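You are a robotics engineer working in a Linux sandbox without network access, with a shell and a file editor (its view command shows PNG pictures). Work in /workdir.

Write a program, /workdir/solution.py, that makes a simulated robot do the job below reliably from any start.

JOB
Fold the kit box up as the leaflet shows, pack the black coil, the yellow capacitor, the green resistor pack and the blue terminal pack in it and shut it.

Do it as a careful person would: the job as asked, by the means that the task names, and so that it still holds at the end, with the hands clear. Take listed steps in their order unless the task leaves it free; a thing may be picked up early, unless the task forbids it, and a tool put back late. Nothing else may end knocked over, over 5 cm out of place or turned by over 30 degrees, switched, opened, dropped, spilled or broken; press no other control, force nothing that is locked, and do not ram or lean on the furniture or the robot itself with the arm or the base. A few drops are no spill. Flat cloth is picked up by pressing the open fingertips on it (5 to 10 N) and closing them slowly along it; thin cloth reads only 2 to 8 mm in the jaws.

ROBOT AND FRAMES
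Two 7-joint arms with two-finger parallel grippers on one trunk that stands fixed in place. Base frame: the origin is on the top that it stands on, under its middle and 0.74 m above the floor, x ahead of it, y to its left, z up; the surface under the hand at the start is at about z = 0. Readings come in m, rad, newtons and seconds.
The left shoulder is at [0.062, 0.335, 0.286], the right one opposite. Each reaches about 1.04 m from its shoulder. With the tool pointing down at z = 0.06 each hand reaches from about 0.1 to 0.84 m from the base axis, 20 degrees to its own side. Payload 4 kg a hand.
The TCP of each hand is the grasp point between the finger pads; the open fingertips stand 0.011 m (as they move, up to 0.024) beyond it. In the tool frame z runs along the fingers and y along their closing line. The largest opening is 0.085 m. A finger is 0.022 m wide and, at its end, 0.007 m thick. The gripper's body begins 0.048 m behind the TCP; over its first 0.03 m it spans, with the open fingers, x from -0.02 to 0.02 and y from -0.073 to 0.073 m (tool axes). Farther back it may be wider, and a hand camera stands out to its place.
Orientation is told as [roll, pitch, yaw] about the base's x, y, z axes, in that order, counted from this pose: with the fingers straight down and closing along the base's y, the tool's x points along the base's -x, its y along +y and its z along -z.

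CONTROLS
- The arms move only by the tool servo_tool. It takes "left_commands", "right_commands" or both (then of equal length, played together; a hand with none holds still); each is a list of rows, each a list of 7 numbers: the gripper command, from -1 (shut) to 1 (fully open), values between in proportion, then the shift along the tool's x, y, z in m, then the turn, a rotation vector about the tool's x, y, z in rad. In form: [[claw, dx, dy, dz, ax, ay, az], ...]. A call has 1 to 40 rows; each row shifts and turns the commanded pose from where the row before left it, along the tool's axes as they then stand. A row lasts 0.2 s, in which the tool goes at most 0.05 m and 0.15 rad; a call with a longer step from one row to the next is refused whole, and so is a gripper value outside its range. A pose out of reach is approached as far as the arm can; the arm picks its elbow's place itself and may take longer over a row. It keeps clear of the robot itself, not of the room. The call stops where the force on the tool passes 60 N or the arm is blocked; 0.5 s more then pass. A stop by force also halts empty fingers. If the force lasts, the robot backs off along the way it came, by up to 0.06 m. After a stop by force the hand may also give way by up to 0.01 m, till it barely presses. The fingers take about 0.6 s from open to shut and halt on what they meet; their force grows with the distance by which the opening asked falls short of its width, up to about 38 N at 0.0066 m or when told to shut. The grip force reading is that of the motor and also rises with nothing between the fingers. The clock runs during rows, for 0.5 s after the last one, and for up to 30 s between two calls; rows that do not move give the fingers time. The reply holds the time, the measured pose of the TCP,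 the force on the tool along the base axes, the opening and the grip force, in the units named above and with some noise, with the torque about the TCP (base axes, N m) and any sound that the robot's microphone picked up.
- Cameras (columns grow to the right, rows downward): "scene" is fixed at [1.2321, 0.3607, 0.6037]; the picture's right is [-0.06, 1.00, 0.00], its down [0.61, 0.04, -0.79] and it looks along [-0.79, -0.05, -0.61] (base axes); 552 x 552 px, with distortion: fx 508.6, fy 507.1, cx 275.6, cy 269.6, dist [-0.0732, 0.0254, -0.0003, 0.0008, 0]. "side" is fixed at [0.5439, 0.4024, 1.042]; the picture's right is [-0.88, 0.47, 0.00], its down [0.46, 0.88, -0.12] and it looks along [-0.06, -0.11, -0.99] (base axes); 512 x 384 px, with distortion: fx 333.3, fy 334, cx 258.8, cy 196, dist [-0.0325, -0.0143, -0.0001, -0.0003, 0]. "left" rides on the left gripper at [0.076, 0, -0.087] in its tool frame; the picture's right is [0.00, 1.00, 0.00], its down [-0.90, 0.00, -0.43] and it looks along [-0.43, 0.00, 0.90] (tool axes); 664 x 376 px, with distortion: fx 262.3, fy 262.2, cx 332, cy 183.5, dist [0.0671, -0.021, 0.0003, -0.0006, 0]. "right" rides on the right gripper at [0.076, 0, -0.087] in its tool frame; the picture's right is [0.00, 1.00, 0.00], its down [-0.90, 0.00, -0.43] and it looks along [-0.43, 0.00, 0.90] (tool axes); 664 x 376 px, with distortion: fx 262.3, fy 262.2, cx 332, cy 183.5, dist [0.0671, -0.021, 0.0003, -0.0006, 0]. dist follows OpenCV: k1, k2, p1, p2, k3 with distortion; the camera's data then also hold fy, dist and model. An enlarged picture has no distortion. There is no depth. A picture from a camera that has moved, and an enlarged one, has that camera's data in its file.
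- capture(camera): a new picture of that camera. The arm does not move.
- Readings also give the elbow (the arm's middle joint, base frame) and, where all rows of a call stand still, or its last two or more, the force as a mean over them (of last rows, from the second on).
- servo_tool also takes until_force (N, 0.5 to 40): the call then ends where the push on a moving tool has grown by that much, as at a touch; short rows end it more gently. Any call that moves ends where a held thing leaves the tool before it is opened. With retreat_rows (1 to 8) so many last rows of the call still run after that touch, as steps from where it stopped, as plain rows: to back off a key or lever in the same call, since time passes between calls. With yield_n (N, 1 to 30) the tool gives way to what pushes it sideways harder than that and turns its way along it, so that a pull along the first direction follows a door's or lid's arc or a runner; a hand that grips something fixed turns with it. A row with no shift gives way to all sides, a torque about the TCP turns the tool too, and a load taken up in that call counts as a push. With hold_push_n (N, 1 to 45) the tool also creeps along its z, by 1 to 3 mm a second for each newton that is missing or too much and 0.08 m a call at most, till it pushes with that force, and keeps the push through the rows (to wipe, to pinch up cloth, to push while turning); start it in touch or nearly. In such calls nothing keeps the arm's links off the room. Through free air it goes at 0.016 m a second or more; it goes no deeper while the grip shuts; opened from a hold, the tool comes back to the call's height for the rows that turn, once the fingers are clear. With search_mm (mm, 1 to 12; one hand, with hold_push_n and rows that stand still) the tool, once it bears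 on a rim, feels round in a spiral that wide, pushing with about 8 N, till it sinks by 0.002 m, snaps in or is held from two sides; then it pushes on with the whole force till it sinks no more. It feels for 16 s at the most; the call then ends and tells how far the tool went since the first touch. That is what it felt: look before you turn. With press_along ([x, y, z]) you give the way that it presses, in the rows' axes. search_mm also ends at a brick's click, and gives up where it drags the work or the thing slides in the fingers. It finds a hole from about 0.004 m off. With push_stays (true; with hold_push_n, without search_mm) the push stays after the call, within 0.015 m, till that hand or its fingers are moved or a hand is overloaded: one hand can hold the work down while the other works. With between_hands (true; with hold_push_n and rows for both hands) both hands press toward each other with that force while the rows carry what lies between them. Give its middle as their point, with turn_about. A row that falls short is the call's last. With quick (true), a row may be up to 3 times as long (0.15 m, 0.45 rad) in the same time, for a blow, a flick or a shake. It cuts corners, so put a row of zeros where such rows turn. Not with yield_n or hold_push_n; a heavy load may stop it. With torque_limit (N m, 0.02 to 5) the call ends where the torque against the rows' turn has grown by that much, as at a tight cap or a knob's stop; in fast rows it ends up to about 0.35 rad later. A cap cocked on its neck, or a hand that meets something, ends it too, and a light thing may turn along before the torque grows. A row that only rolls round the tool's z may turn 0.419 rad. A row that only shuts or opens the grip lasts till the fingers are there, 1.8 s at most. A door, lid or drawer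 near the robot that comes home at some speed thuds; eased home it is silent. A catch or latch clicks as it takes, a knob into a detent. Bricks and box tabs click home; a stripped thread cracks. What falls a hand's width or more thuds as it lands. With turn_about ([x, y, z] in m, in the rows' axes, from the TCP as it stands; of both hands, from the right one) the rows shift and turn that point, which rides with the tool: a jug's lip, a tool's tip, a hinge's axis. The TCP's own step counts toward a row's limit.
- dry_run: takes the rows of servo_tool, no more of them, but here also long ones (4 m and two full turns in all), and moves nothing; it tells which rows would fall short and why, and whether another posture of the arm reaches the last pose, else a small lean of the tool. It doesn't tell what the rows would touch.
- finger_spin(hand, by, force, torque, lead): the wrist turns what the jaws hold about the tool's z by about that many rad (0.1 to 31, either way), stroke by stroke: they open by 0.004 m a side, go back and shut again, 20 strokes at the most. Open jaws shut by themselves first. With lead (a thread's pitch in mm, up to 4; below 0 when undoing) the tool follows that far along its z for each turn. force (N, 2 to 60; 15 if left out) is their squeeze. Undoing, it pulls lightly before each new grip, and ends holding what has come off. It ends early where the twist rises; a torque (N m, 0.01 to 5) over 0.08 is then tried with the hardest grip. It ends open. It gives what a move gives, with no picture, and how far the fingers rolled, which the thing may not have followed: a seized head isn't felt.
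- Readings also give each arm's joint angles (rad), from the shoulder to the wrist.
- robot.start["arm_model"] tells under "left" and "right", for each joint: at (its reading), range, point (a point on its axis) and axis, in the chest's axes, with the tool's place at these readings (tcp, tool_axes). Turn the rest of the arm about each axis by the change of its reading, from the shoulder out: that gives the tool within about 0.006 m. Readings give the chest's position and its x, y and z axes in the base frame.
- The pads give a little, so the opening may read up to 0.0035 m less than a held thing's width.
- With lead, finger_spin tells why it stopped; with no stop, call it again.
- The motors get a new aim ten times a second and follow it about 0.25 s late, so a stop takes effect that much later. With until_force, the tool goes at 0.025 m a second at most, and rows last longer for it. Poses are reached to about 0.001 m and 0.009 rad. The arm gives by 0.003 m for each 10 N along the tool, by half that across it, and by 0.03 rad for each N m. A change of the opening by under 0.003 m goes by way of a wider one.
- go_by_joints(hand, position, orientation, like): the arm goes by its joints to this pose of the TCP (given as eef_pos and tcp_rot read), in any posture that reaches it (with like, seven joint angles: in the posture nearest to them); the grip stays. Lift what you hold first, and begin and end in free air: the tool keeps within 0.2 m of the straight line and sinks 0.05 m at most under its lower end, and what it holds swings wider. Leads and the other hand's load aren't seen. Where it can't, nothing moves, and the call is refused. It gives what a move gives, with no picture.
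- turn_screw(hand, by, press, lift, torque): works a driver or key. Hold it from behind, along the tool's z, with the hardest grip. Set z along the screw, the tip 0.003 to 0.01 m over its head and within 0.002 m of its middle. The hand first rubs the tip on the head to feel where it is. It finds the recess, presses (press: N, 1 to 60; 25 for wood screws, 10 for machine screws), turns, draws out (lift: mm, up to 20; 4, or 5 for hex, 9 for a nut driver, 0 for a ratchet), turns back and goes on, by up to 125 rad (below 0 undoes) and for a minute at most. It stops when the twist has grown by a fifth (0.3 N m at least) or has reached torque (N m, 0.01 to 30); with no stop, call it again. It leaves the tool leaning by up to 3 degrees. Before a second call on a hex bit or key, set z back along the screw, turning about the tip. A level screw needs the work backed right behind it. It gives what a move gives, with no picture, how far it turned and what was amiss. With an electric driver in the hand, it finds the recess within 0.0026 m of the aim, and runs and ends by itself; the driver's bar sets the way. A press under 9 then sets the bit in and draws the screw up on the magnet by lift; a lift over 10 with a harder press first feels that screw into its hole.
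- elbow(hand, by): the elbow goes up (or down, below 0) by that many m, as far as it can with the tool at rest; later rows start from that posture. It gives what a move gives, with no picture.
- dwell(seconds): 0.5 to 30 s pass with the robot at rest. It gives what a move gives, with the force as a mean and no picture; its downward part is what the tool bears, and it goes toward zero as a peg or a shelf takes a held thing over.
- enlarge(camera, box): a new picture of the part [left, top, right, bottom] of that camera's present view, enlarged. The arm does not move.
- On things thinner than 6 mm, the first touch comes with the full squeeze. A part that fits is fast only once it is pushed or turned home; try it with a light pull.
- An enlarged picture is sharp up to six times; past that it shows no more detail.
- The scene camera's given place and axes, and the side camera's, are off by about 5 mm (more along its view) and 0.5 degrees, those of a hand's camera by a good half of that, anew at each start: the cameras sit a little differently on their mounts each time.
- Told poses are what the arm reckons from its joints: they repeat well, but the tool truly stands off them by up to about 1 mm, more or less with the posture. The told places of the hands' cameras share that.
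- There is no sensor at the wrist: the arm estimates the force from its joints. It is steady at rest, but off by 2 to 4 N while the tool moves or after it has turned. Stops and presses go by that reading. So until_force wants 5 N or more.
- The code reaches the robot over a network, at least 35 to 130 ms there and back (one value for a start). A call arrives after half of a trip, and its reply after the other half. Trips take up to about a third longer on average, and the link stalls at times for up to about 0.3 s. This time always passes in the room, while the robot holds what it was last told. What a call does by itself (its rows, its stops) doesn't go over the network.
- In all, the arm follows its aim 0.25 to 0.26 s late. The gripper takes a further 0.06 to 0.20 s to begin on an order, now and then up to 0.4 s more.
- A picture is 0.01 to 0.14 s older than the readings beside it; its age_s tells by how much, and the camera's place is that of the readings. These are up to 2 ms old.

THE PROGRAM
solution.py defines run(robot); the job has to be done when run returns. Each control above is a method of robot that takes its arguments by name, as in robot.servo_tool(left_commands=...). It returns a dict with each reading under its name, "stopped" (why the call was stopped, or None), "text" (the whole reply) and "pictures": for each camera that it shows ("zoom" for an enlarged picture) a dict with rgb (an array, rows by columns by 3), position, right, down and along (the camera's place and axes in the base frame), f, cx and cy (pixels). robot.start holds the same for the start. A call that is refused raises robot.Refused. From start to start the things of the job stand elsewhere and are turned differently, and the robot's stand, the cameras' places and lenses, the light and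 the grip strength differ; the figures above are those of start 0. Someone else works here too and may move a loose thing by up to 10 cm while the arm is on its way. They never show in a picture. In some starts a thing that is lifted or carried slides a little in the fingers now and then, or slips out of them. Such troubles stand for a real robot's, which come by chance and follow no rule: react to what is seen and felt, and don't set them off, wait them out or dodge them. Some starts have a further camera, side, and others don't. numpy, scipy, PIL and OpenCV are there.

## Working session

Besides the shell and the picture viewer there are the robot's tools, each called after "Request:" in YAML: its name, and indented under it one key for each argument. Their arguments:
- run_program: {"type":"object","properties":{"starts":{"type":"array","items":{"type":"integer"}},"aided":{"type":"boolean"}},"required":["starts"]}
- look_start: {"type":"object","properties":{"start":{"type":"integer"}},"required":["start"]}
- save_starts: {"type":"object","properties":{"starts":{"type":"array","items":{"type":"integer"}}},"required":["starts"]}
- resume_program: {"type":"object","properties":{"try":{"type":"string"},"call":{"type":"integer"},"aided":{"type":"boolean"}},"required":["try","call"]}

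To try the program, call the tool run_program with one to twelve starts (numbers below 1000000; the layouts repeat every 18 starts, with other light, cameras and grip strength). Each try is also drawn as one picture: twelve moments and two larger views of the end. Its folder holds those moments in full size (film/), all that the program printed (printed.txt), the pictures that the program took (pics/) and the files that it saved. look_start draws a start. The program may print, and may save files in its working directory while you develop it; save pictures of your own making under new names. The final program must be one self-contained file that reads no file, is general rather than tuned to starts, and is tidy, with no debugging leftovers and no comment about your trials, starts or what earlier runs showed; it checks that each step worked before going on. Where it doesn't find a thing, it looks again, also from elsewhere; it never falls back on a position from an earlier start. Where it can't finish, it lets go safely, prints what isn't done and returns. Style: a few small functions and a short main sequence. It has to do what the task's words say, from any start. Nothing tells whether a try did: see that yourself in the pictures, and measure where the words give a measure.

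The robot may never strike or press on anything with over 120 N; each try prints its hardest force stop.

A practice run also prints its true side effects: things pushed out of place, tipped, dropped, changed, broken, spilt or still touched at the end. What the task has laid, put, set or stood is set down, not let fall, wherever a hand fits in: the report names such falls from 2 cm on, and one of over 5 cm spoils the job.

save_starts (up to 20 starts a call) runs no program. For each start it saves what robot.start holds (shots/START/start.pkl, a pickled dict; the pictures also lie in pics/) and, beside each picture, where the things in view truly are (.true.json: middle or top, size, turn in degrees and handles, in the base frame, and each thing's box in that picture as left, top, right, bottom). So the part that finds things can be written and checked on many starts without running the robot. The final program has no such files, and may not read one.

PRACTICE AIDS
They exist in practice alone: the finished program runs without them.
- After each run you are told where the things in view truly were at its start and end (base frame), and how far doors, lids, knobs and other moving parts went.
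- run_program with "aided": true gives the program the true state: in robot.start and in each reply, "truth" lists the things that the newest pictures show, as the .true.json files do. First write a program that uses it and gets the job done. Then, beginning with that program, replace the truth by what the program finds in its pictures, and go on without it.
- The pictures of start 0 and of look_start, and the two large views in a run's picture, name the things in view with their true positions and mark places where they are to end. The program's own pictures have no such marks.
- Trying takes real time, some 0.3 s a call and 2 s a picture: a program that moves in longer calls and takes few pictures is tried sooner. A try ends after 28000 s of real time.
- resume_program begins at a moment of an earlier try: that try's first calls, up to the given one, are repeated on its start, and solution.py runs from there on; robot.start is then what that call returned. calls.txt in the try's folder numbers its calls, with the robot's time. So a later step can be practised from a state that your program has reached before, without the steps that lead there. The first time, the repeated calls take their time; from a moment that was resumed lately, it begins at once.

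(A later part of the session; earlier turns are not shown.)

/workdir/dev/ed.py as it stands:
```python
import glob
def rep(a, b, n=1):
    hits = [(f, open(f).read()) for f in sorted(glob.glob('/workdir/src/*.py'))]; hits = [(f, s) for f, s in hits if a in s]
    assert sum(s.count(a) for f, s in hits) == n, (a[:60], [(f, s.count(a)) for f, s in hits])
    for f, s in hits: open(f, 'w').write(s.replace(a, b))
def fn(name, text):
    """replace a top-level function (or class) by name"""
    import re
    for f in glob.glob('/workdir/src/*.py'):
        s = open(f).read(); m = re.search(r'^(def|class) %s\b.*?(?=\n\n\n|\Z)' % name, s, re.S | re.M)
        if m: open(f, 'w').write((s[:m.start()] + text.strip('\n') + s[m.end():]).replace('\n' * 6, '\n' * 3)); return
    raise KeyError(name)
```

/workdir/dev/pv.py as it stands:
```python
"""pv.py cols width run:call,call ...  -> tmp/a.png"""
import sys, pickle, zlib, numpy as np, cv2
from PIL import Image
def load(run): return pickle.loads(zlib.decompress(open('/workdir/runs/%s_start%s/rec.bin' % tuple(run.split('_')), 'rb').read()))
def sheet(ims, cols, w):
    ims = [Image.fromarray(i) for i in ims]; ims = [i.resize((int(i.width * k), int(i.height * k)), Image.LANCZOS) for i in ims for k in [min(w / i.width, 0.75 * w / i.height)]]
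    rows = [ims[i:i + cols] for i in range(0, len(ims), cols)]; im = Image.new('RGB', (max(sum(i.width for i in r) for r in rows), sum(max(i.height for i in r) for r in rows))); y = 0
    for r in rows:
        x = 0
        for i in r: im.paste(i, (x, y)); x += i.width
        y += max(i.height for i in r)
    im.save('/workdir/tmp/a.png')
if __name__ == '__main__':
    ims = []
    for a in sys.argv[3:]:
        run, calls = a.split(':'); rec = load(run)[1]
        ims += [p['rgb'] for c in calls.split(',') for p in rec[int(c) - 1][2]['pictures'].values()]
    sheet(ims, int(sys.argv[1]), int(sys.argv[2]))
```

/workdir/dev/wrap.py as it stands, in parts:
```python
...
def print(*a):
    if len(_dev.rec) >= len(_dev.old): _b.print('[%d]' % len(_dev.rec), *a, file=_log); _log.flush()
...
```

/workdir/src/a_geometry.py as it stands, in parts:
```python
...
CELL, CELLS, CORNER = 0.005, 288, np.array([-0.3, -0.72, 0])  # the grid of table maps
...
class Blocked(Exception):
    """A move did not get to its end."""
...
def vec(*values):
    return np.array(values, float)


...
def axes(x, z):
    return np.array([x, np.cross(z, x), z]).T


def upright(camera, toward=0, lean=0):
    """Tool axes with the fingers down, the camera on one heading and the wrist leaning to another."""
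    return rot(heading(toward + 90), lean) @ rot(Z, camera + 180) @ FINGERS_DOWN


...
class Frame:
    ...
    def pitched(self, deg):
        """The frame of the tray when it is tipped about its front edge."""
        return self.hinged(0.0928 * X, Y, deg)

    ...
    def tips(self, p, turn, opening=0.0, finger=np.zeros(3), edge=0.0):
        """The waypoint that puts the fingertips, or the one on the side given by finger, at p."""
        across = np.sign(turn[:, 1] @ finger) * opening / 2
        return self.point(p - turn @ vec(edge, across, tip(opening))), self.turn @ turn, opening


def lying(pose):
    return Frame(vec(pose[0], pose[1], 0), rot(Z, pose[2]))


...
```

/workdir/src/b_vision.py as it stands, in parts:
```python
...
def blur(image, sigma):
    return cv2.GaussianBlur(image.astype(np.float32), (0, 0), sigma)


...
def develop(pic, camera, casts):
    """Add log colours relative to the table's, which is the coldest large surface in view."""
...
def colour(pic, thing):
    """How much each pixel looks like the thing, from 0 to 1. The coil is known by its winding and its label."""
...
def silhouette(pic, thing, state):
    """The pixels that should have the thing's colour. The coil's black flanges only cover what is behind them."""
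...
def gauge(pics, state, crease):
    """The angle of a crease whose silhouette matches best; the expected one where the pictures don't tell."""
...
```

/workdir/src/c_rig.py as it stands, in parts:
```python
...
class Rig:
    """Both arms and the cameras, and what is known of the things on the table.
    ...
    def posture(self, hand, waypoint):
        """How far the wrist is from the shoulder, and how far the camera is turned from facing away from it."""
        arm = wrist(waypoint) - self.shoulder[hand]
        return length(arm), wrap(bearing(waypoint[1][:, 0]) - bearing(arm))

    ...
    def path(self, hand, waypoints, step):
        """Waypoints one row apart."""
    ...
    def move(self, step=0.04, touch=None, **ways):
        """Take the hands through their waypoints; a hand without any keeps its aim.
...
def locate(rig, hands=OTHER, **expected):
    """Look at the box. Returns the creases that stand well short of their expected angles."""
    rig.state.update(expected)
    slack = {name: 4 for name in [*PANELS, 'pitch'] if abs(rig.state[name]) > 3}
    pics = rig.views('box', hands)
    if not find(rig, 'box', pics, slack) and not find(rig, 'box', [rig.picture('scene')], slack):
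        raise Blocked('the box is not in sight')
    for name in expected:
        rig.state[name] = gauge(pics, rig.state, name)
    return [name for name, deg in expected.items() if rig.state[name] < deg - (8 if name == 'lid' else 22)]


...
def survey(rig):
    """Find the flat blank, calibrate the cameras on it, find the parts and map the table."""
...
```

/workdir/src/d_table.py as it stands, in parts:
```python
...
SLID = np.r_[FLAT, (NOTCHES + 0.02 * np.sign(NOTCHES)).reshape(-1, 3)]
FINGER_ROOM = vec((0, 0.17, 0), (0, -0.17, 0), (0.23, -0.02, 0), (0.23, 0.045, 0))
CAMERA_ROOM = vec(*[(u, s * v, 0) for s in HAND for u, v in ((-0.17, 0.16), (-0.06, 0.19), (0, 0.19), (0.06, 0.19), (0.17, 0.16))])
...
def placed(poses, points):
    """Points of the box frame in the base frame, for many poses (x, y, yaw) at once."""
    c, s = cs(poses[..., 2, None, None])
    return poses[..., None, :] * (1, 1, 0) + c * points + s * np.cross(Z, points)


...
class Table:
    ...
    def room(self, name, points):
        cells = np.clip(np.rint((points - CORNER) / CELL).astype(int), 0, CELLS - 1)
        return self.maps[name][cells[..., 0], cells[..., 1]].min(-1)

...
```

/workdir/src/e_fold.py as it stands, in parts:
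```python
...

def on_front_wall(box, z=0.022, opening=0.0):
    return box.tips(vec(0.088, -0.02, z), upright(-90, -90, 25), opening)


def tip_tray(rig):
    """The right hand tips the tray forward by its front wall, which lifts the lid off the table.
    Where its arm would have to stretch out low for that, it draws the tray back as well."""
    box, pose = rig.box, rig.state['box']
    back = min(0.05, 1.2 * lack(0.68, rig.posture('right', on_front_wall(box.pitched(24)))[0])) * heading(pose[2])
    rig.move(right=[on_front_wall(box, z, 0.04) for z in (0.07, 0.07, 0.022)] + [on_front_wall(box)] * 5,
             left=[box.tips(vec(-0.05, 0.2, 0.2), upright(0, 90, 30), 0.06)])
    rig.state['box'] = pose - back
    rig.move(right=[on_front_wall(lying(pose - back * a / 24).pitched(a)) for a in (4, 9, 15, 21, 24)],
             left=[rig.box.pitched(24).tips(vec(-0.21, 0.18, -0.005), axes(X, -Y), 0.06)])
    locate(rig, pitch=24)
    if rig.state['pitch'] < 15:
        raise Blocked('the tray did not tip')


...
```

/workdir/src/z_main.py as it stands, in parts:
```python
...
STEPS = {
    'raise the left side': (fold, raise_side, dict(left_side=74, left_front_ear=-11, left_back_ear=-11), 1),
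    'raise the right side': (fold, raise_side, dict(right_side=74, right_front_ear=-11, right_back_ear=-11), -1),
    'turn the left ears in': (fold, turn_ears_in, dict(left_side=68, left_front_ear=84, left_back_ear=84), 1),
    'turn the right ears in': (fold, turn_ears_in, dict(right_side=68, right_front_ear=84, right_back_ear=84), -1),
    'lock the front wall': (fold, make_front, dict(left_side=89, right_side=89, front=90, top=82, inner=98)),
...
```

View /workdir/runs/065_start410/film.png

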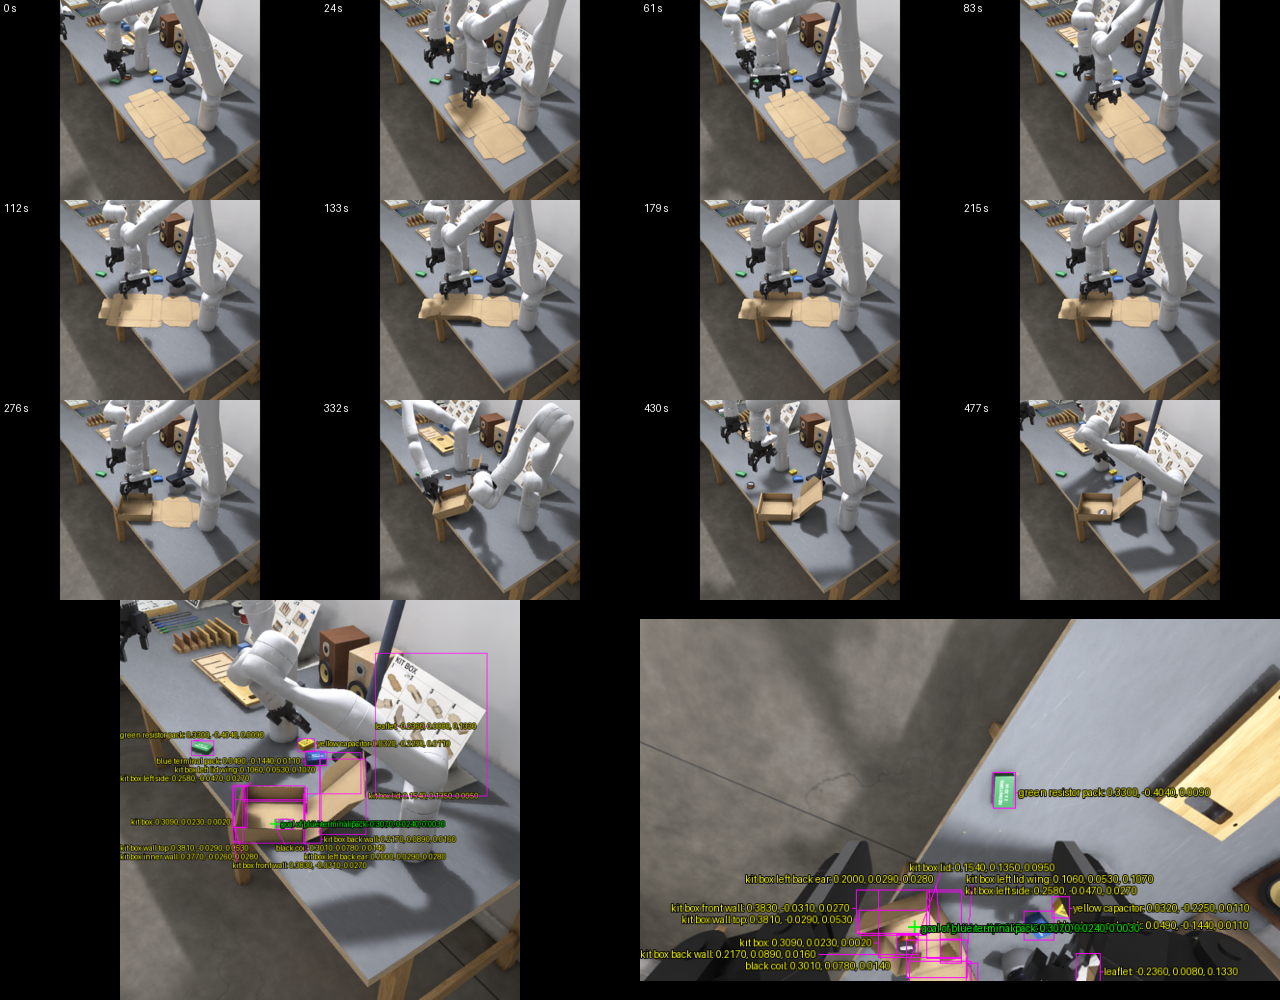

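```bash
cd /workdir; cat > tmp/dr.py <<'E'
import sys; sys.path.insert(0,'/workdir/dev')
from pv import load
import numpy as np
np.set_printoptions(precision=2, suppress=True, linewidth=200)
s,rec,_=load(sys.argv[1])
for n in range(int(sys.argv[2]),int(sys.argv[3])+1):
    nm,kw,r=rec[n-1]
    if nm=='dry_run': print(n,len(list(kw.values())[0]),r['text'][:230].replace('\n',' '))
    elif nm in('servo_tool','go_by_joints'): print(n,nm,*[('%s p%s r%s e%s j%s'%(h[0],np.array(r[h+'_eef_pos']),np.degrees(r[h+'_tcp_rot']).round(),np.array(r[h+'_elbow']),np.degrees(r[h+'_joint angles']).round().astype(int))) for h in ('left','right')])
E
python3 tmp/dr.py 065_410 241 259; grep -n "take:5\|carry\|see yello" runs/065_start428/log.txt | cut -c1-150 | sed -n 8,40p
```

```text
241 12 left hand would fall short: row 12 (row 12: the arm would meet the robot's body; short by 0.058 m and 0.0 rad; no clear posture reaches the last pose from here; it does with the tool turned by [-0.419, -0.087, 0.297] rad about the
242 12 left hand would fall short: row 12 (row 12: the arm would meet the robot's body; short by 0.037 m and 0.0 rad; no clear posture reaches the last pose from here; it does with the tool turned by [-0.367, -0.07, 0.367] rad about the 
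243 11 left hand would fall short: row 9, 10, 11 (row 9: the arm would meet the robot's body; short by 0.009 m and 0.052 rad; no clear posture reaches the last pose from here; it does with the tool turned by [-0.471, -0.105, 0.227] rad a
244 7 left hand would fall short: row 5, 6, 7 (row 5: the arm would meet the robot's body; short by 0.013 m and 0.035 rad; no clear posture reaches the last pose from here; it does with the tool turned by [-0.471, -0.105, 0.227] rad abo
245 11 left hand would fall short: row 9, 10, 11 (row 9: the arm would meet the other arm; short by 0.02 m and 0.14 rad; no clear posture reaches the last pose from here; it does with the tool turned by [-0.489, -0.105, 0.14] rad about t
246 7 left hand would fall short: row 5, 6, 7 (row 5: the arm would meet the robot's body; short by 0.03 m and 0.07 rad; no clear posture reaches the last pose from here; it does with the tool turned by [-0.489, -0.105, 0.14] rad about 
247 7 left hand would fall short: row 4, 5, 6, 7 (row 4: the arm would meet the other arm; short by 0.076 m and 0.157 rad; no clear posture reaches the last pose from here)
248 12 left hand would fall short: row 7, 8, 9, 10, 11, 12 (row 7: the arm would meet the other arm; short by 0.014 m and 0.087 rad; no clear posture reaches the last pose from here)
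249 7 left hand would fall short: row 4, 5, 6, 7 (row 4: the arm would meet the other arm; short by 0.043 m and 0.07 rad; no clear posture reaches the last pose from here)
250 11 left hand would fall short: row 7, 8, 9, 10, 11 (row 7: the arm would meet the other arm; short by 0.018 m and 0.105 rad; no clear posture reaches the last pose from here; it does with the tool turned by [-0.279, -0.419, -0.087] r
251 11 left hand would fall short: row 8, 9, 10, 11 (row 8: the arm would meet the other arm; short by 0.011 m and 0.07 rad; no clear posture reaches the last pose from here; it does with the tool turned by [-0.506, -0.105, 0.0] rad abou
252 7 left hand would fall short: row 5, 6, 7 (row 5: the arm would meet the robot's body; short by 0.048 m and 0.105 rad; no clear posture reaches the last pose from here; it does with the tool turned by [-0.279, -0.436, 0.0] rad about
253 servo_tool l p[ 0.08 -0.22  0.1 ] r[ 0. 35. 12.] e[0.32 0.09 0.51] j[ 45  58 -47  82   5  52  90] r p[ 0.46 -0.47  0.36] r[  0.   0. 120.] e[ 0.19 -0.31  0.68] j[ 13  18  47  80 -13  88 -27]
256 servo_tool l p[ 0.09 -0.22  0.09] r[-0. 35.  6.] e[0.32 0.07 0.49] j[ 46  62 -47  78   7  57  94] r p[ 0.46 -0.47  0.36] r[  0.   0. 120.] e[ 0.19 -0.31  0.68] j[ 13  18  47  80 -13  88 -27]
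257 servo_tool l p[ 0.06 -0.22  0.06] r[ 0. 35.  6.] e[0.32 0.06 0.48] j[ 48  64 -47  80   8  52  94] r p[ 0.46 -0.47  0.36] r[  0.   0. 120.] e[ 0.19 -0.31  0.68] j[ 13  18  47  79 -13  88 -27]
258 servo_tool l p[ 0.06 -0.22  0.1 ] r[-0. 35.  6.] e[0.31 0.07 0.5 ] j[ 47  60 -48  80   6  56  92] r p[ 0.46 -0.47  0.36] r[  0.  -0. 120.] e[ 0.19 -0.31  0.68] j[ 13  18  46  79 -13  88 -27]
259 servo_tool l p[ 0.07 -0.22  0.11] r[ 0. 35.  7.] e[0.31 0.07 0.51] j[ 46  59 -49  80   6  56  92] r p[ 0.46 -0.47  0.36] r[  0.   0. 120.] e[ 0.19 -0.31  0.68] j[ 13  18  47  79 -13  88 -27]
71:[80]    see yello [0; 0] at 28 -222 5.0 LOST
85:[95]    see yello [0; 0] at 28 -222 5.0 LOST
98:[109]    see yello [0; 0] at 28 -222 5.0 LOST
122:[134]    see yello [0; 0] at 28 -222 5.0 LOST
143:[163] 349s take:5 L85 F-1,-3,-2 R70 F2,-0,1 | 
149:[170] 358s carry:13 L85 F0,1,0 R48 F1,2,0 | 
157:[180]    see yello [53 46; 41 46] at 35 -225 11.5 
160:[183] 376s take:5 L85 F-0,-1,-1 R70 F-1,-0,-1 | 
166:[190] 387s carry:13 L85 F0,0,0 R48 F-0,-1,-2 | 
176:[203]    see yello [40 40; 42 31] at 35 -223 5.3 
179:[216] 410s take:5 L85 F-0,-0,0 R68 F2,-0,-0 | 
180:[218]    see yello [0 75] at 32 -227 5.9 
184:[222]    see yello [66] at 31 -226 5.9 
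185:[223] 419s carry:13 L85 F1,0,-0 R46 F3,-1,-0 | 
193:[233]    see yello [40 0; 39 0] at 327 -254 -0.5 
196:[236] 440s take:5 L85 F1,-0,0 R54 F-0,-0,-3 | 
197:[238]    see yello [65 65] at 330 -253 1.0 
201:[242]    see yello [72] at 330 -253 1.6 
202:[243] 450s carry:13 L85 F0,1,2 R32 F-0,-0,-3 | 
204:[246]    see yello [77] at 321 -43 -83.7 
215:[259]    see yello [47 59] at 317 -42 -90.4 
218:[262] 477s take:5 L85 F-1,-0,-1 R58 F-1,2,-1 | 
224:[269] 487s carry:13 L85 F1,0,-3 R36 F1,0,0 | 
234:[282]    see yello [81 23] at 318 -47 -89.6 
237:[285] 510s take:5 L66 F-0,-1,3 R85 F-1,1,-0 | 
243:[292] 518s carry:13 L44 F-1,1,-4 R85 F-1,0,-1 | 
252:[303]    see yello [79 22] at 317 -47 -90.3 
255:[306] 543s take:5 L66 F0,-0,0 R85 F1,1,2 | 
261:[313] 553s carry:13 L44 F-0,0,-2 R85 F-2,-1,-1 | 
271:[326]    see yello [45 44; 79 23] at 317 -49 -90.3 
```

```bash
cd /workdir; python3 tmp/dr.py 065_428 204 225 | cut -c1-330; python3 tmp/dr.py 065_410 229 240 | cut -c1-250; cat dev/pv.py | head -30
```

```text
204 12 left hand would fall short: row 12 (row 12: the arm would meet the robot's body; short by 0.063 m and 0.0 rad; no clear posture reaches the last pose from here; it does with the tool turned by [-0.419, -0.035, 0.297] rad about the
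205 12 left hand would fall short: row 10, 11, 12 (row 10: the arm would meet the robot's body; short by 0.009 m and 0.07 rad; no clear posture reaches the last pose from here; it does with the tool turned by [-0.471, -0.052, 0.227] rad 
206 13 left hand would fall short: row 13 (row 13: the arm would meet the robot's body; short by 0.039 m and 0.0 rad; no clear posture reaches the last pose from here; it does with the tool turned by [-0.192, -0.017, 0.192] rad about the
207 7 left hand would fall short: row 5, 6, 7 (row 5: the arm would meet the robot's body; short by 0.012 m and 0.035 rad; no clear posture reaches the last pose from here; it does with the tool turned by [-0.297, -0.401, 0.157] rad abo
208 19 right hand would fall short: row 19 (row 19: the arm would meet the robot's body; short by 0.038 m and 0.0 rad; no clear posture reaches the last pose from here; it does with the tool turned by [-0.192, -0.017, 0.192] rad about th
209 11 left hand would fall short: row 9, 10, 11 (row 9: the arm would meet the robot's body; short by 0.018 m and 0.122 rad; no clear posture reaches the last pose from here; it does with the tool turned by [-0.506, -0.052, 0.14] rad ab
210 7 left hand would fall short: row 5, 6, 7 (row 5: the arm would meet the robot's body; short by 0.026 m and 0.052 rad; no clear posture reaches the last pose from here; it does with the tool turned by [-0.314, -0.401, 0.105] rad abo
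211 18 right hand would fall short: row 18 (row 18: joint 4, 7 at its end (1 is at the shoulder); short by 0.063 m and 0.0 rad; no clear posture reaches the last pose from here; it does with the tool turned by [-0.419, -0.035, 0.297] rad
212 13 every row is in reach
213 19 right hand would fall short: row 19 (row 19: the arm would meet the robot's body; short by 0.038 m and 0.0 rad; no clear posture reaches the last pose from here; it does with the tool turned by [-0.192, -0.017, 0.192] rad about th
214 18 right hand would fall short: row 18 (row 18: joint 4, 7 at its end (1 is at the shoulder); short by 0.063 m and 0.0 rad; no clear posture reaches the last pose from here; it does with the tool turned by [-0.419, -0.035, 0.297] rad
215 13 every row is in reach
216 servo_tool l p[0.46 0.28 0.36] r[   0.   -0. -120.] e[0.17 0.41 0.68] j[-32  20 -56  81  17  87 -83] r p[ 0.03 -0.19  0.1 ] r[  0. -25. -85.] e[ 0.04 -0.17  0.68] j[100  22   2 136  -2  47   0]
219 servo_tool l p[0.46 0.28 0.36] r[   0.   -0. -120.] e[0.17 0.41 0.68] j[-32  20 -56  81  17  87 -83] r p[ 0.03 -0.19  0.09] r[  0. -25. -84.] e[ 0.03 -0.16  0.67] j[101  24   2 138  -3  43  -1]
220 servo_tool l p[0.46 0.28 0.36] r[   0.   -0. -120.] e[0.17 0.41 0.68] j[-32  20 -56  81  17  87 -83] r p[ 0.03 -0.22  0.03] r[  0. -25. -84.] e[ 0.02 -0.08  0.62] j[100  36   0 145  -4  24   0]
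221 servo_tool l p[0.46 0.28 0.36] r[   0.   -0. -120.] e[0.17 0.41 0.68] j[-32  20 -56  81  17  87 -83] r p[ 0.03 -0.22  0.03] r[  0. -25. -84.] e[ 0.02 -0.08  0.62] j[100  36   0 145  -4  24   0]
223 servo_tool l p[0.46 0.28 0.36] r[   0.   -0. -120.] e[0.17 0.41 0.68] j[-32  20 -56  81  17  87 -83] r p[ 0.33 -0.25  0.06] r[  0. -25. -88.] e[ 0.21 -0.15  0.63] j[ 52  34  18 127  18  36  40]
224 servo_tool l p[0.46 0.28 0.36] r[   0.   -0. -120.] e[0.17 0.41 0.68] j[-32  20 -56  81  17  87 -83] r p[ 0.33 -0.25  0.03] r[  0. -25. -88.] e[ 0.23 -0.12  0.61] j[ 52  39  18 127  19  30  38]
225 servo_tool l p[0.46 0.28 0.36] r[   0.   -0. -120.] e[0.17 0.41 0.68] j[-32  20 -56  81  17  87 -83] r p[ 0.33 -0.25  0.16] r[  0. -25. -89.] e[ 0.15 -0.22  0.68] j[ 53  19  18 122  18  55  45]
229 12 left hand would fall short: row 12 (row 12: the arm would meet the robot's body; short by 0.058 m and 0.0 rad; no clear posture reaches the last pose from here; it does with the tool turned by [-0.419, -0.087, 0.297] rad about the
230 12 left hand would fall short: row 12 (row 12: the arm would meet the robot's body; short by 0.037 m and 0.0 rad; no clear posture reaches the last pose from here; it does with the tool turned by [-0.367, -0.07, 0.367] rad about the 
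231 11 left hand would fall short: row 9, 10, 11 (row 9: the arm would meet the robot's body; short by 0.009 m and 0.052 rad; no clear posture reaches the last pose from here; it does with the tool turned by [-0.471, -0.105, 0.227] rad a
232 7 left hand would fall short: row 5, 6, 7 (row 5: the arm would meet the robot's body; short by 0.013 m and 0.035 rad; no clear posture reaches the last pose from here; it does with the tool turned by [-0.471, -0.105, 0.227] rad abo
233 19 right hand would fall short: row 19 (row 19: the arm would meet the robot's body; short by 0.035 m and 0.0 rad; no clear posture reaches the last pose from here; it does with the tool turned by [-0.367, -0.07, 0.367] rad about the
234 11 left hand would fall short: row 9, 10, 11 (row 9: the arm would meet the other arm; short by 0.02 m and 0.14 rad; no clear posture reaches the last pose from here; it does with the tool turned by [-0.489, -0.105, 0.14] rad about t
235 7 left hand would fall short: row 5, 6, 7 (row 5: the arm would meet the robot's body; short by 0.03 m and 0.07 rad; no clear posture reaches the last pose from here; it does with the tool turned by [-0.489, -0.105, 0.14] rad about 
236 19 right hand would fall short: row 19 (row 19: joint 4, 7 at its end (1 is at the shoulder); short by 0.06 m and 0.0 rad; no clear posture reaches the last pose from here; it does with the tool turned by [-0.419, -0.087, 0.297] rad 
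237 7 left hand would fall short: row 4, 5, 6, 7 (row 4: the arm would meet the other arm; short by 0.076 m and 0.157 rad; no clear posture reaches the last pose from here)
238 18 right hand would fall short: row 14, 15, 16, 17, 18 (row 14: the arm would meet the robot's body; short by 0.006 m and 0.052 rad; no clear posture reaches the last pose from here; it does with the tool turned by [-0.471, -0.105, 0
239 8 right hand would fall short: row 6, 7, 8 (row 6: the arm would meet the robot's body; short by 0.022 m and 0.07 rad; no clear posture reaches the last pose from here; it does with the tool turned by [-0.471, -0.105, 0.227] rad abo
240 12 left hand would fall short: row 7, 8, 9, 10, 11, 12 (row 7: the arm would meet the other arm; short by 0.014 m and 0.087 rad; no clear posture reaches the last pose from here)
"""pv.py cols width run:call,call ...  -> tmp/a.png"""
import sys, pickle, zlib, numpy as np, cv2
from PIL import Image
def load(run): return pickle.loads(zlib.decompress(open('/workdir/runs/%s_start%s/rec.bin' % tuple(run.split('_')), 'rb').read()))
def sheet(ims, cols, w):
    ims = [Image.fromarray(i) for i in ims]; ims = [i.resize((int(i.width * k), int(i.height * k)), Image.LANCZOS) for i in ims for k in [min(w / i.width, 0.75 * w / i.height)]]
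    rows = [ims[i:i + cols] for i in range(0, len(ims), cols)]; im = Image.new('RGB', (max(sum(i.width for i in r) for r in rows), sum(max(i.height for i in r) for r in rows))); y = 0
    for r in rows:
        x = 0
        for i in r: im.paste(i, (x, y)); x += i.width
        y += max(i.height for i in r)
    im.save('/workdir/tmp/a.png')
if __name__ == '__main__':
    ims = []
    for a in sys.argv[3:]:
        run, calls = a.split(':'); rec = load(run)[1]
        ims += [p['rgb'] for c in calls.split(',') for p in rec[int(c) - 1][2]['pictures'].values()]
    sheet(ims, int(sys.argv[1]), int(sys.argv[2]))
```

```bash
cd /workdir; grep -n "reach\|STOP" runs/065_start413/log.txt | cut -c1-330; L=$(grep -n "tip_tray" runs/065_start413/log.txt | head -1 | cut -d: -f1); sed -n "$((L-4)),$((L+22))p" runs/065_start413/log.txt | cut -c1-250
```

```text
141:[152] 274s crease_wings_and_flap:11 L60 F2,1,-6 R10 F-0,0,3 left hand out of reach, :row 4 (row 4: the arm would meet the robot's body; short by 0.009 m and 0.105 rad) | 
[138]    see black [84] at 750 316 62.9 
[138]    see yello [50; 50] at 815 230 -77.5 
[138]    see green [85] at 748 -0 108.6 
[138]    see blue [81] at 833 62 114.9 
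[139] 254s tip_tray:5 L60 F-2,0,-4 R10 F0,1,2 | 
[140] 256s tip_tray:8 L60 F2,-2,-11 R10 F2,-2,0 | 
[143]    see box [46 15 66; 44 16 64] at 419 217 -0.8 front 90 top 82 inner 98 ls 91 lfe 86 lbe 83 rs 89 rfe 86 rbe 81 pitch 23 
[144] 260s crease_back:7 L0 F-1,4,-8 R11 F1,-3,1 | 
[145] 262s crease_back:9 L0 F-2,0,-10 R11 F1,-2,2 | 
[146] 265s crease_back:9 L0 F-2,-5,-10 R10 F-1,-1,2 | 
[147] 269s crease_back:10 L50 F1,-3,-12 R10 F0,-1,2 | 
[150]    see box [42 18 55; 36 19 53] at 419 218 -1.0 front 90 top 82 inner 98 back 38 lid 14 ls 89 lfe 85 lbe 83 rs 88 rfe 86 rbe 81 pitch 22 
[151] 272s crease_wings_and_flap:9 L50 F2,-0,-11 R10 F-0,0,2 | 
[152] 274s crease_wings_and_flap:11 L60 F2,1,-6 R10 F-0,0,3 left hand out of reach, :row 4 (row 4: the arm would meet the robot's body; short by 0.009 m and 0.105 rad) | 
[153] 276s crease_lid:6 L40 F-0,-0,-8 R10 F0,-0,2 | 
[154] 279s set_tray_down:2 L0 F-2,1,2 R40 F-2,1,1 | 
[155] 281s rise:3 L60 F-2,2,2 R60 F0,-1,1 | 
[156] 284s rise:3 L75 F-2,2,2 R75 F-1,0,-1 | 
[157] 290s look_round:6 L75 F-1,2,2 R75 F-0,4,0 | 
[158] 293s look_round:6 L75 F-1,0,0 R75 F1,3,1 | 
[161] 297s look_round:8 L85 F-2,-2,-4 R85 F0,1,-1 | 
[164]    see box [69 56 72 69 69] at 419 215 0.6 front 90 top 82 inner 98 ls 89 lfe 85 lbe 83 rs 88 rfe 86 rbe 81 
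[165] 299s hover:11 L85 F-4,0,-2 R85 F2,2,0 | 
[168]    see box [60 60 60] at 419 215 0.2 front 90 top 82 inner 98 back 25 lid 11 flap 42 lw 52 ls 91 lfe 86 lbe 84 rw 52 rs 90 rfe 86 rbe 83 
[171] 303s take:5 L70 F-3,0,-0 R85 F1,2,0 | 
[173]    see black [87 79] at 751 315 60.6 
[174] 305s take:17 L70 F-2,0,1 R85 F1,2,1 | 
```

View /workdir/runs/065_start413/film.png

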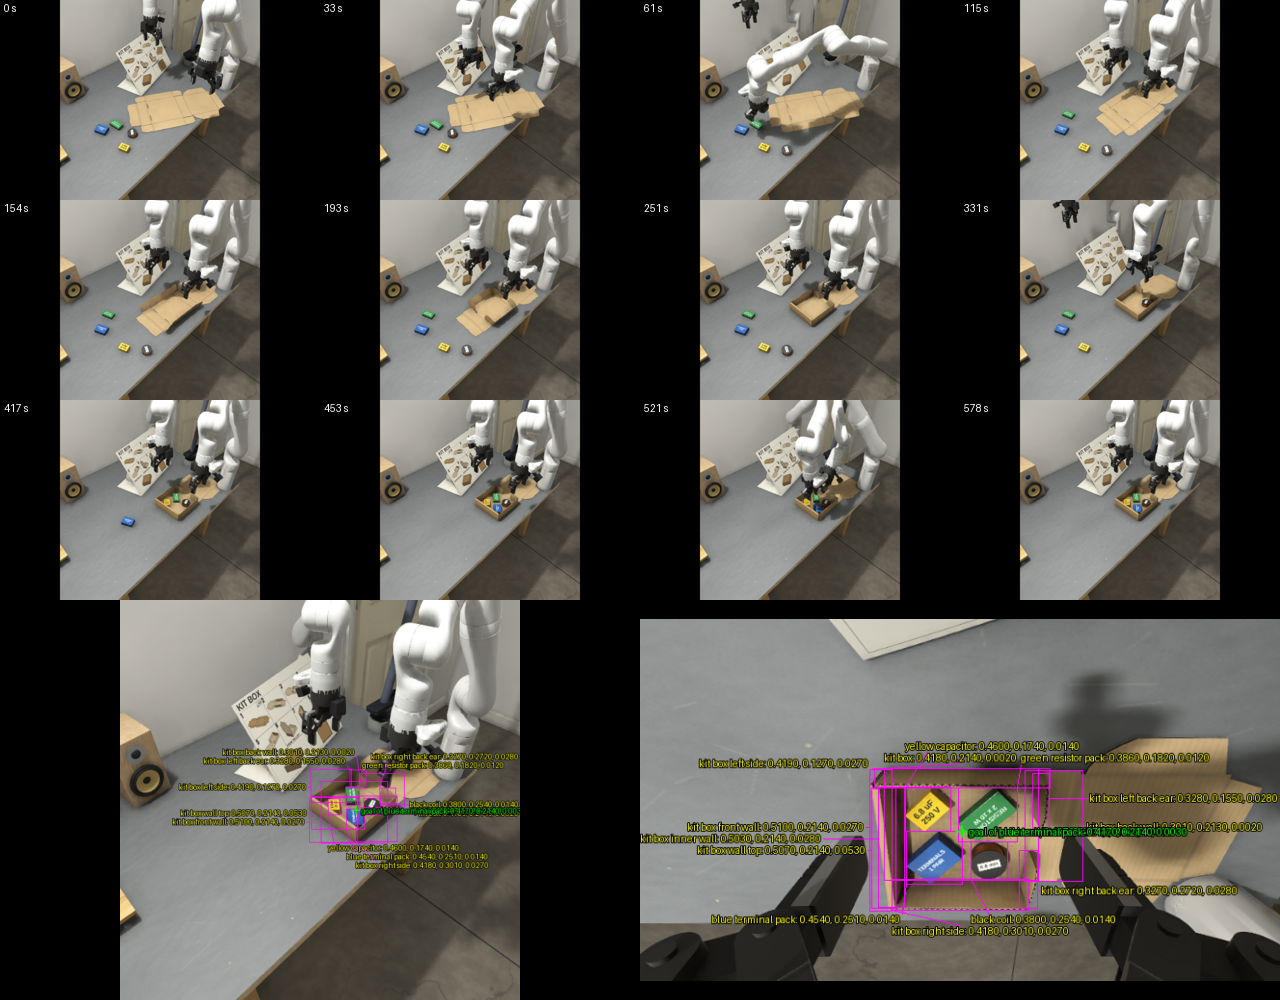

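```bash
cd /workdir; python3 dev/pv.py 3 440 065_413:141,142,143; grep -n "see box" runs/065_start413/log.txt | sed -n 12,16p | cut -c1-120; ls dev tmp | tr '\n' ' '
```

```text
88:[94]    see box [92 63 44] at 464 218 -2.5 ls 77 lfe -10 lbe -11 rs 75 rfe -12 rbe -9 
93:[101]    see box [90 75 81] at 465 217 -2.9 ls 66 lfe 86 lbe 85 rs 77 rfe -11 rbe -11 
99:[106]    see box [86 43 68] at 465 216 -3.0 ls 67 lfe 86 lbe 81 rs 77 rfe -10 rbe -10 
104:[113]    see box [86 75 72] at 465 217 -2.9 ls 66 lfe 87 lbe 84 rs 69 rfe 87 rbe 83 
111:[119]    see box [93 59 65] at 465 218 -3.0 ls 67 lfe 87 lbe 84 rs 91 rfe 87 rbe 83 
dev: base.py drift.py e1.py e2.py e3.py e4.py e5.py e6.py ed.py last.sh mk.sh mk2.sh mock.py off.py pv.py rec.py s25.py s68.py sum.py vis.py wrap.py wrap2.py  tmp: a.png bg.py c1.py c10.py c2.py c3.py c4.py c5.py c6.py c7.py c8.py c9.py coil.pkl col.py crop.py dl.sh dr.py drop.py drop2.py el.py fl.py g.py ih.py ik.pkl ik.py ik2.py j.py j3.py lay.py lc.py lc2.py lk.py np.py o1 o2 parts.pkl q.py r14.py s.py scenes0.png scenes1.png scenes2.png tab.py tf.py top.py v1.py v2.py v3.py v4.py x.py x1.py x2.py 
```

View /workdir/tmp/a.png

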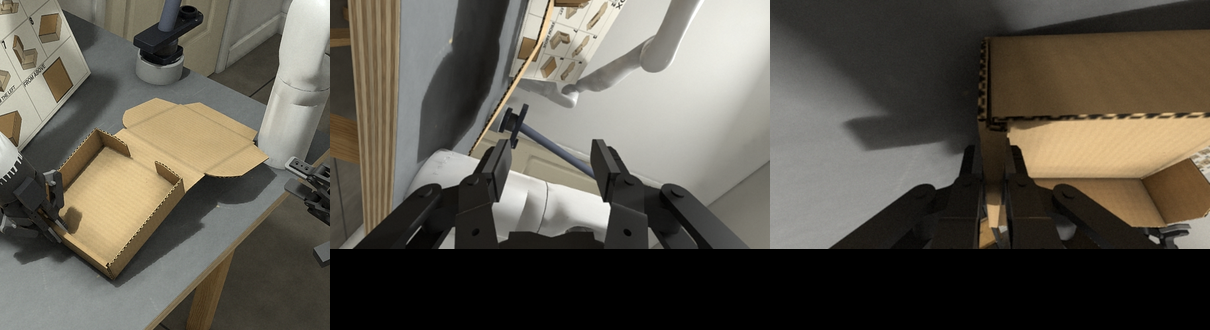

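```bash
cd /workdir; cat > tmp/rp.py <<'E'
"""replay a recorded survey offline: rig, table = survey_of('065_413')"""
import sys, glob; sys.path.insert(0,'/workdir/dev')
from pv import load
exec(''.join(open(f).read() for f in sorted(glob.glob('/workdir/src/[a-z]_*.py'))))
np.set_printoptions(precision=3, suppress=True, linewidth=200)
class Fake:
    class Refused(Exception): pass
    def __init__(s, run): s.start, s.rec, s.finds = load(run); s.n = 0
    def __getattr__(s, name):
        def call(**kw):
            nm, k, r = s.rec[s.n]; s.n += 1
            assert nm == name, (nm, name)
            if isinstance(r, str): raise s.Refused(r)
            return r
        return call
def survey_of(run):
    rig = Rig(Fake(run)); return rig, survey(rig)
E
cat > tmp/x.py <<'E'
exec(open('/workdir/tmp/rp.py').read())
ims=[]
for run in sys.argv[1:]:
    rig, table = survey_of(run)
    g=table.goal
    print(run, g, 'wrist', rig.posture('right', on_front_wall(lying(g).pitched(24)))[0].round(3), 'room', table.room('things', placed(g,SLID)), table.room('things', placed(g,CAMERA_ROOM)))
    im=np.dstack([(table.maps['things']>0)*150+50,(table.maps['edge']>0)*150+50,(table.maps['edge']>0)*150+50]).astype(np.uint8)
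    im=cv2.resize(im,None,fx=3,fy=3,interpolation=0)
    for pts,c in ((SLID,(0,0,0)),(CAMERA_ROOM,(0,0,255)),(FINGER_ROOM,(255,0,255))):
        for p in placed(g,pts): cv2.circle(im,(((p-CORNER)/CELL*3)[1::-1]).astype(int).tolist(),2,c,-1)
    ims.append(im[130:640,200:760][::-1,::-1])
from pv import sheet; sheet(ims,2,560)
E
python3 tmp/x.py 065_413 059_363 065_396 065_405
```

```text
065_413 [ 0.46  0.21 -2.  ] wrist 0.718 room 0.018027756377319945 0.021213203435596423
059_363 [0.46 0.2  0.  ] wrist 0.723 room 0.03807886552931954 0.045
065_396 [ 0.46  0.2  -4.  ] wrist 0.703 room 0.018027756377319945 0.02
065_405 [ 0.46  0.2  -4.  ] wrist 0.703 room 0.021213203435596423 0.02
```

View /workdir/tmp/a.png

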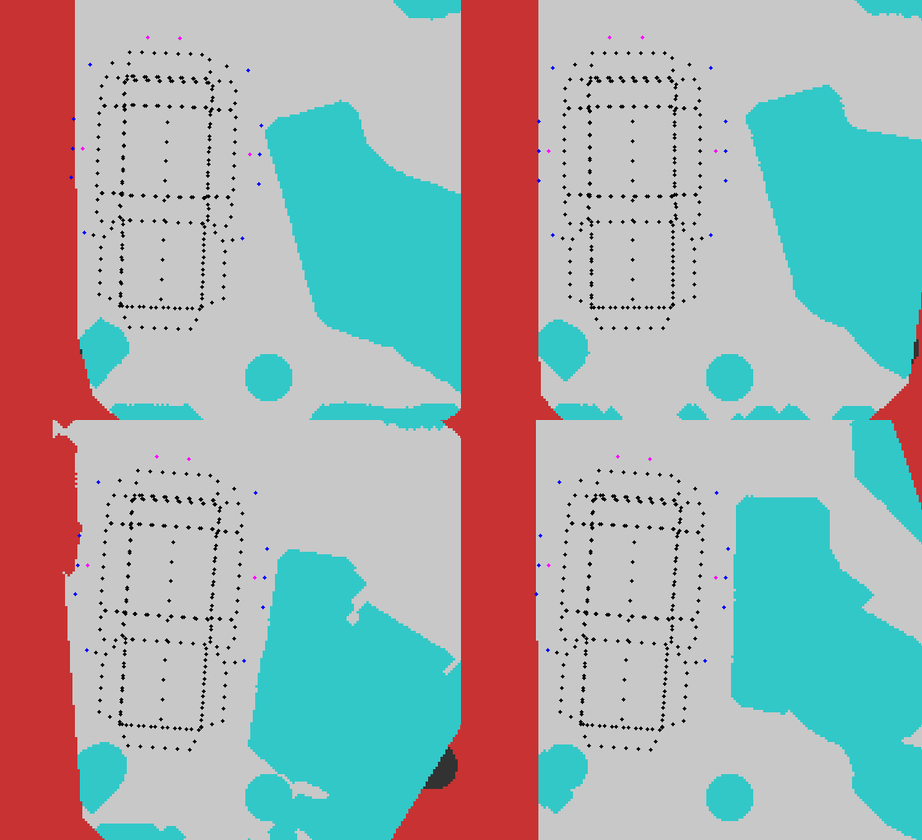

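```bash
cd /workdir/src; PYTHONPATH=../dev python3 - <<'E'
from ed import *
fn('gauge', '''def gauge(pics, state, before):
    """The angles of some creases at which the box's silhouette matches best; the expected ones where the
    pictures don't tell. They are sought both from the expected angles and from those they had before."""
    contrasts = [(colour(pic, 'box') - blur(colour(pic, 'box'), 6)) / 2.4 for pic in pics]

    def match(angles):
        masks = [silhouette(pic, 'box', {**state, **angles}) for pic in pics]
        return sum(map(np.vdot, contrasts, masks)) - 4 * sum(np.sqrt(abs(angles[name] - state[name])) for name in angles)

    def improve(angles):
        for name in before:
            choices = np.arange(state[name], min(state[name], 0) - 4, -4)
            angles = max(({**angles, name: deg} for deg in choices), key=match)
        return angles

    return max(improve({name: state[name] for name in before}), improve(before), key=match)
''')
rep('''    rig.state.update(expected)
    slack''', '''    before = {name: rig.state[name] for name in expected}
    rig.state.update(expected)
    slack''')
rep('''    for name in expected:
        rig.state[name] = gauge(pics, rig.state, name)
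''', '''    if expected:
        rig.state.update(gauge(pics, rig.state, before))
''')
fn('on_front_wall', '''def on_front_wall(box, z=0.022, opening=0.0):
    return box.tips(vec(0.088, -0.022, z), upright(-90, -90, 35), opening)
''')
fn('tip_tray', '''def tip_tray(rig):
    """The right hand tips the tray forward by its front wall, which lifts the lid off the table."""
    box = rig.box
    rig.move(right=[on_front_wall(box, z, 0.04) for z in (0.07, 0.07, 0.022)] + [on_front_wall(box)] * 5,
             left=[box.tips(vec(-0.05, 0.2, 0.2), upright(0, 90, 30), 0.06)])
    rig.move(right=[on_front_wall(box.pitched(a)) for a in (4, 9, 15, 21, 24)],
             left=[box.pitched(24).tips(vec(-0.21, 0.18, -0.005), axes(X, -Y), 0.06)])
    locate(rig, pitch=24)
    if rig.state['pitch'] < 15:
        raise Blocked('the tray did not tip')
''')
E
cd ..; diff <(sed -n '/^def tip_tray/,/^def crease_back/p' keep/src059/e_fold.py) <(sed -n '/^def tip_tray/,/^def crease_back/p' src/e_fold.py)
cat > tmp/ga.py <<'E'
exec(open('/workdir/tmp/rp.py').read())
import time, os
from multiprocessing import Pool
cv2.setNumThreads(1)
ab = lambda n: ''.join(w[0] for w in n.split('_')) if '_' in n else n[:4]
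def one(run):
    _,_,finds=load(run); prev=None; out=[]; tm=0
    for f in finds:
        if f['thing']!='box': continue
        if f['who'] in ('fold','tip_tray','crease_back') and len(f['pics'])==3:
            cands=[s[2] for s in STEPS.values() if len(s)>2]+[dict(pitch=24),dict(back=40,lid=14)]
            exp=next((c for c in cands if all(f['was'][k]==v for k,v in c.items())),None)
            if exp:
                pics=[]
                for p in f['pics']:
                    q=develop({**p,'cx':p['cx']+.5,'cy':p['cy']+.5},p['camera'],f['casts']); pics.append(q)
                before={k:prev[k] for k in exp}
                t=time.process_time(); a=gauge(pics,f['now'],before); tm=max(tm,time.process_time()-t)
                if any(abs(a[k]-f['now'][k])>6 for k in a): out.append('%s[%d] '%(f['who'],f['n'])+' '.join('%s %.0f>%.0f'%(ab(k),f['now'][k],a[k]) for k in a))
        prev=f['now']
    return run+' %.1fs '%tm+' | '.join(out)
runs=[os.path.basename(d).replace('start','') for p in sys.argv[1:] for d in sorted(glob.glob('/workdir/runs/%s_*'%p)) if os.path.exists(d+'/rec.bin')]
with Pool(4) as p:
    for r in p.map(one,runs): print(r)
E
nproc; OMP_NUM_THREADS=1 OPENBLAS_NUM_THREADS=1 python3 tmp/ga.py 058 059 065
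```

```text
2
058_302 1.1s 
058_303 1.1s 
058_305 1.1s 
058_307 1.1s 
058_310 1.1s 
058_312 1.2s 
059_360 1.1s 
059_362 1.1s 
059_363 1.2s fold[120] back 23>-1 lid 9>1 lw 52>4 rw 52>-0 flap 42>-2
059_365 1.1s 
059_367 1.2s 
059_368 1.1s 
059_369 1.2s 
059_370 1.1s 
059_371 1.2s 
059_372 1.1s 
059_373 1.1s 
059_376 1.1s 
065_396 1.1s 
065_397 1.0s 
065_400 1.1s 
065_405 1.0s 
065_410 1.1s 
065_413 1.1s crease_back[150] back 38>-2 lid 14>-2 | fold[168] back 25>1 lid 11>-1 lw 52>8 rw 52>0 flap 42>-2 | fold[300] back 93>9 lid 90>-2 lw 88>0 rw 88>0 flap 88>88 | fold[319] back 93>9 lid 90>-2 lw 88>0 rw 88>0 flap 88>88 | fold[338] back 91>7 lid 87>-1 lw 88>-0 rw 88>-0 flap 88>88
065_428 0.9s 
```

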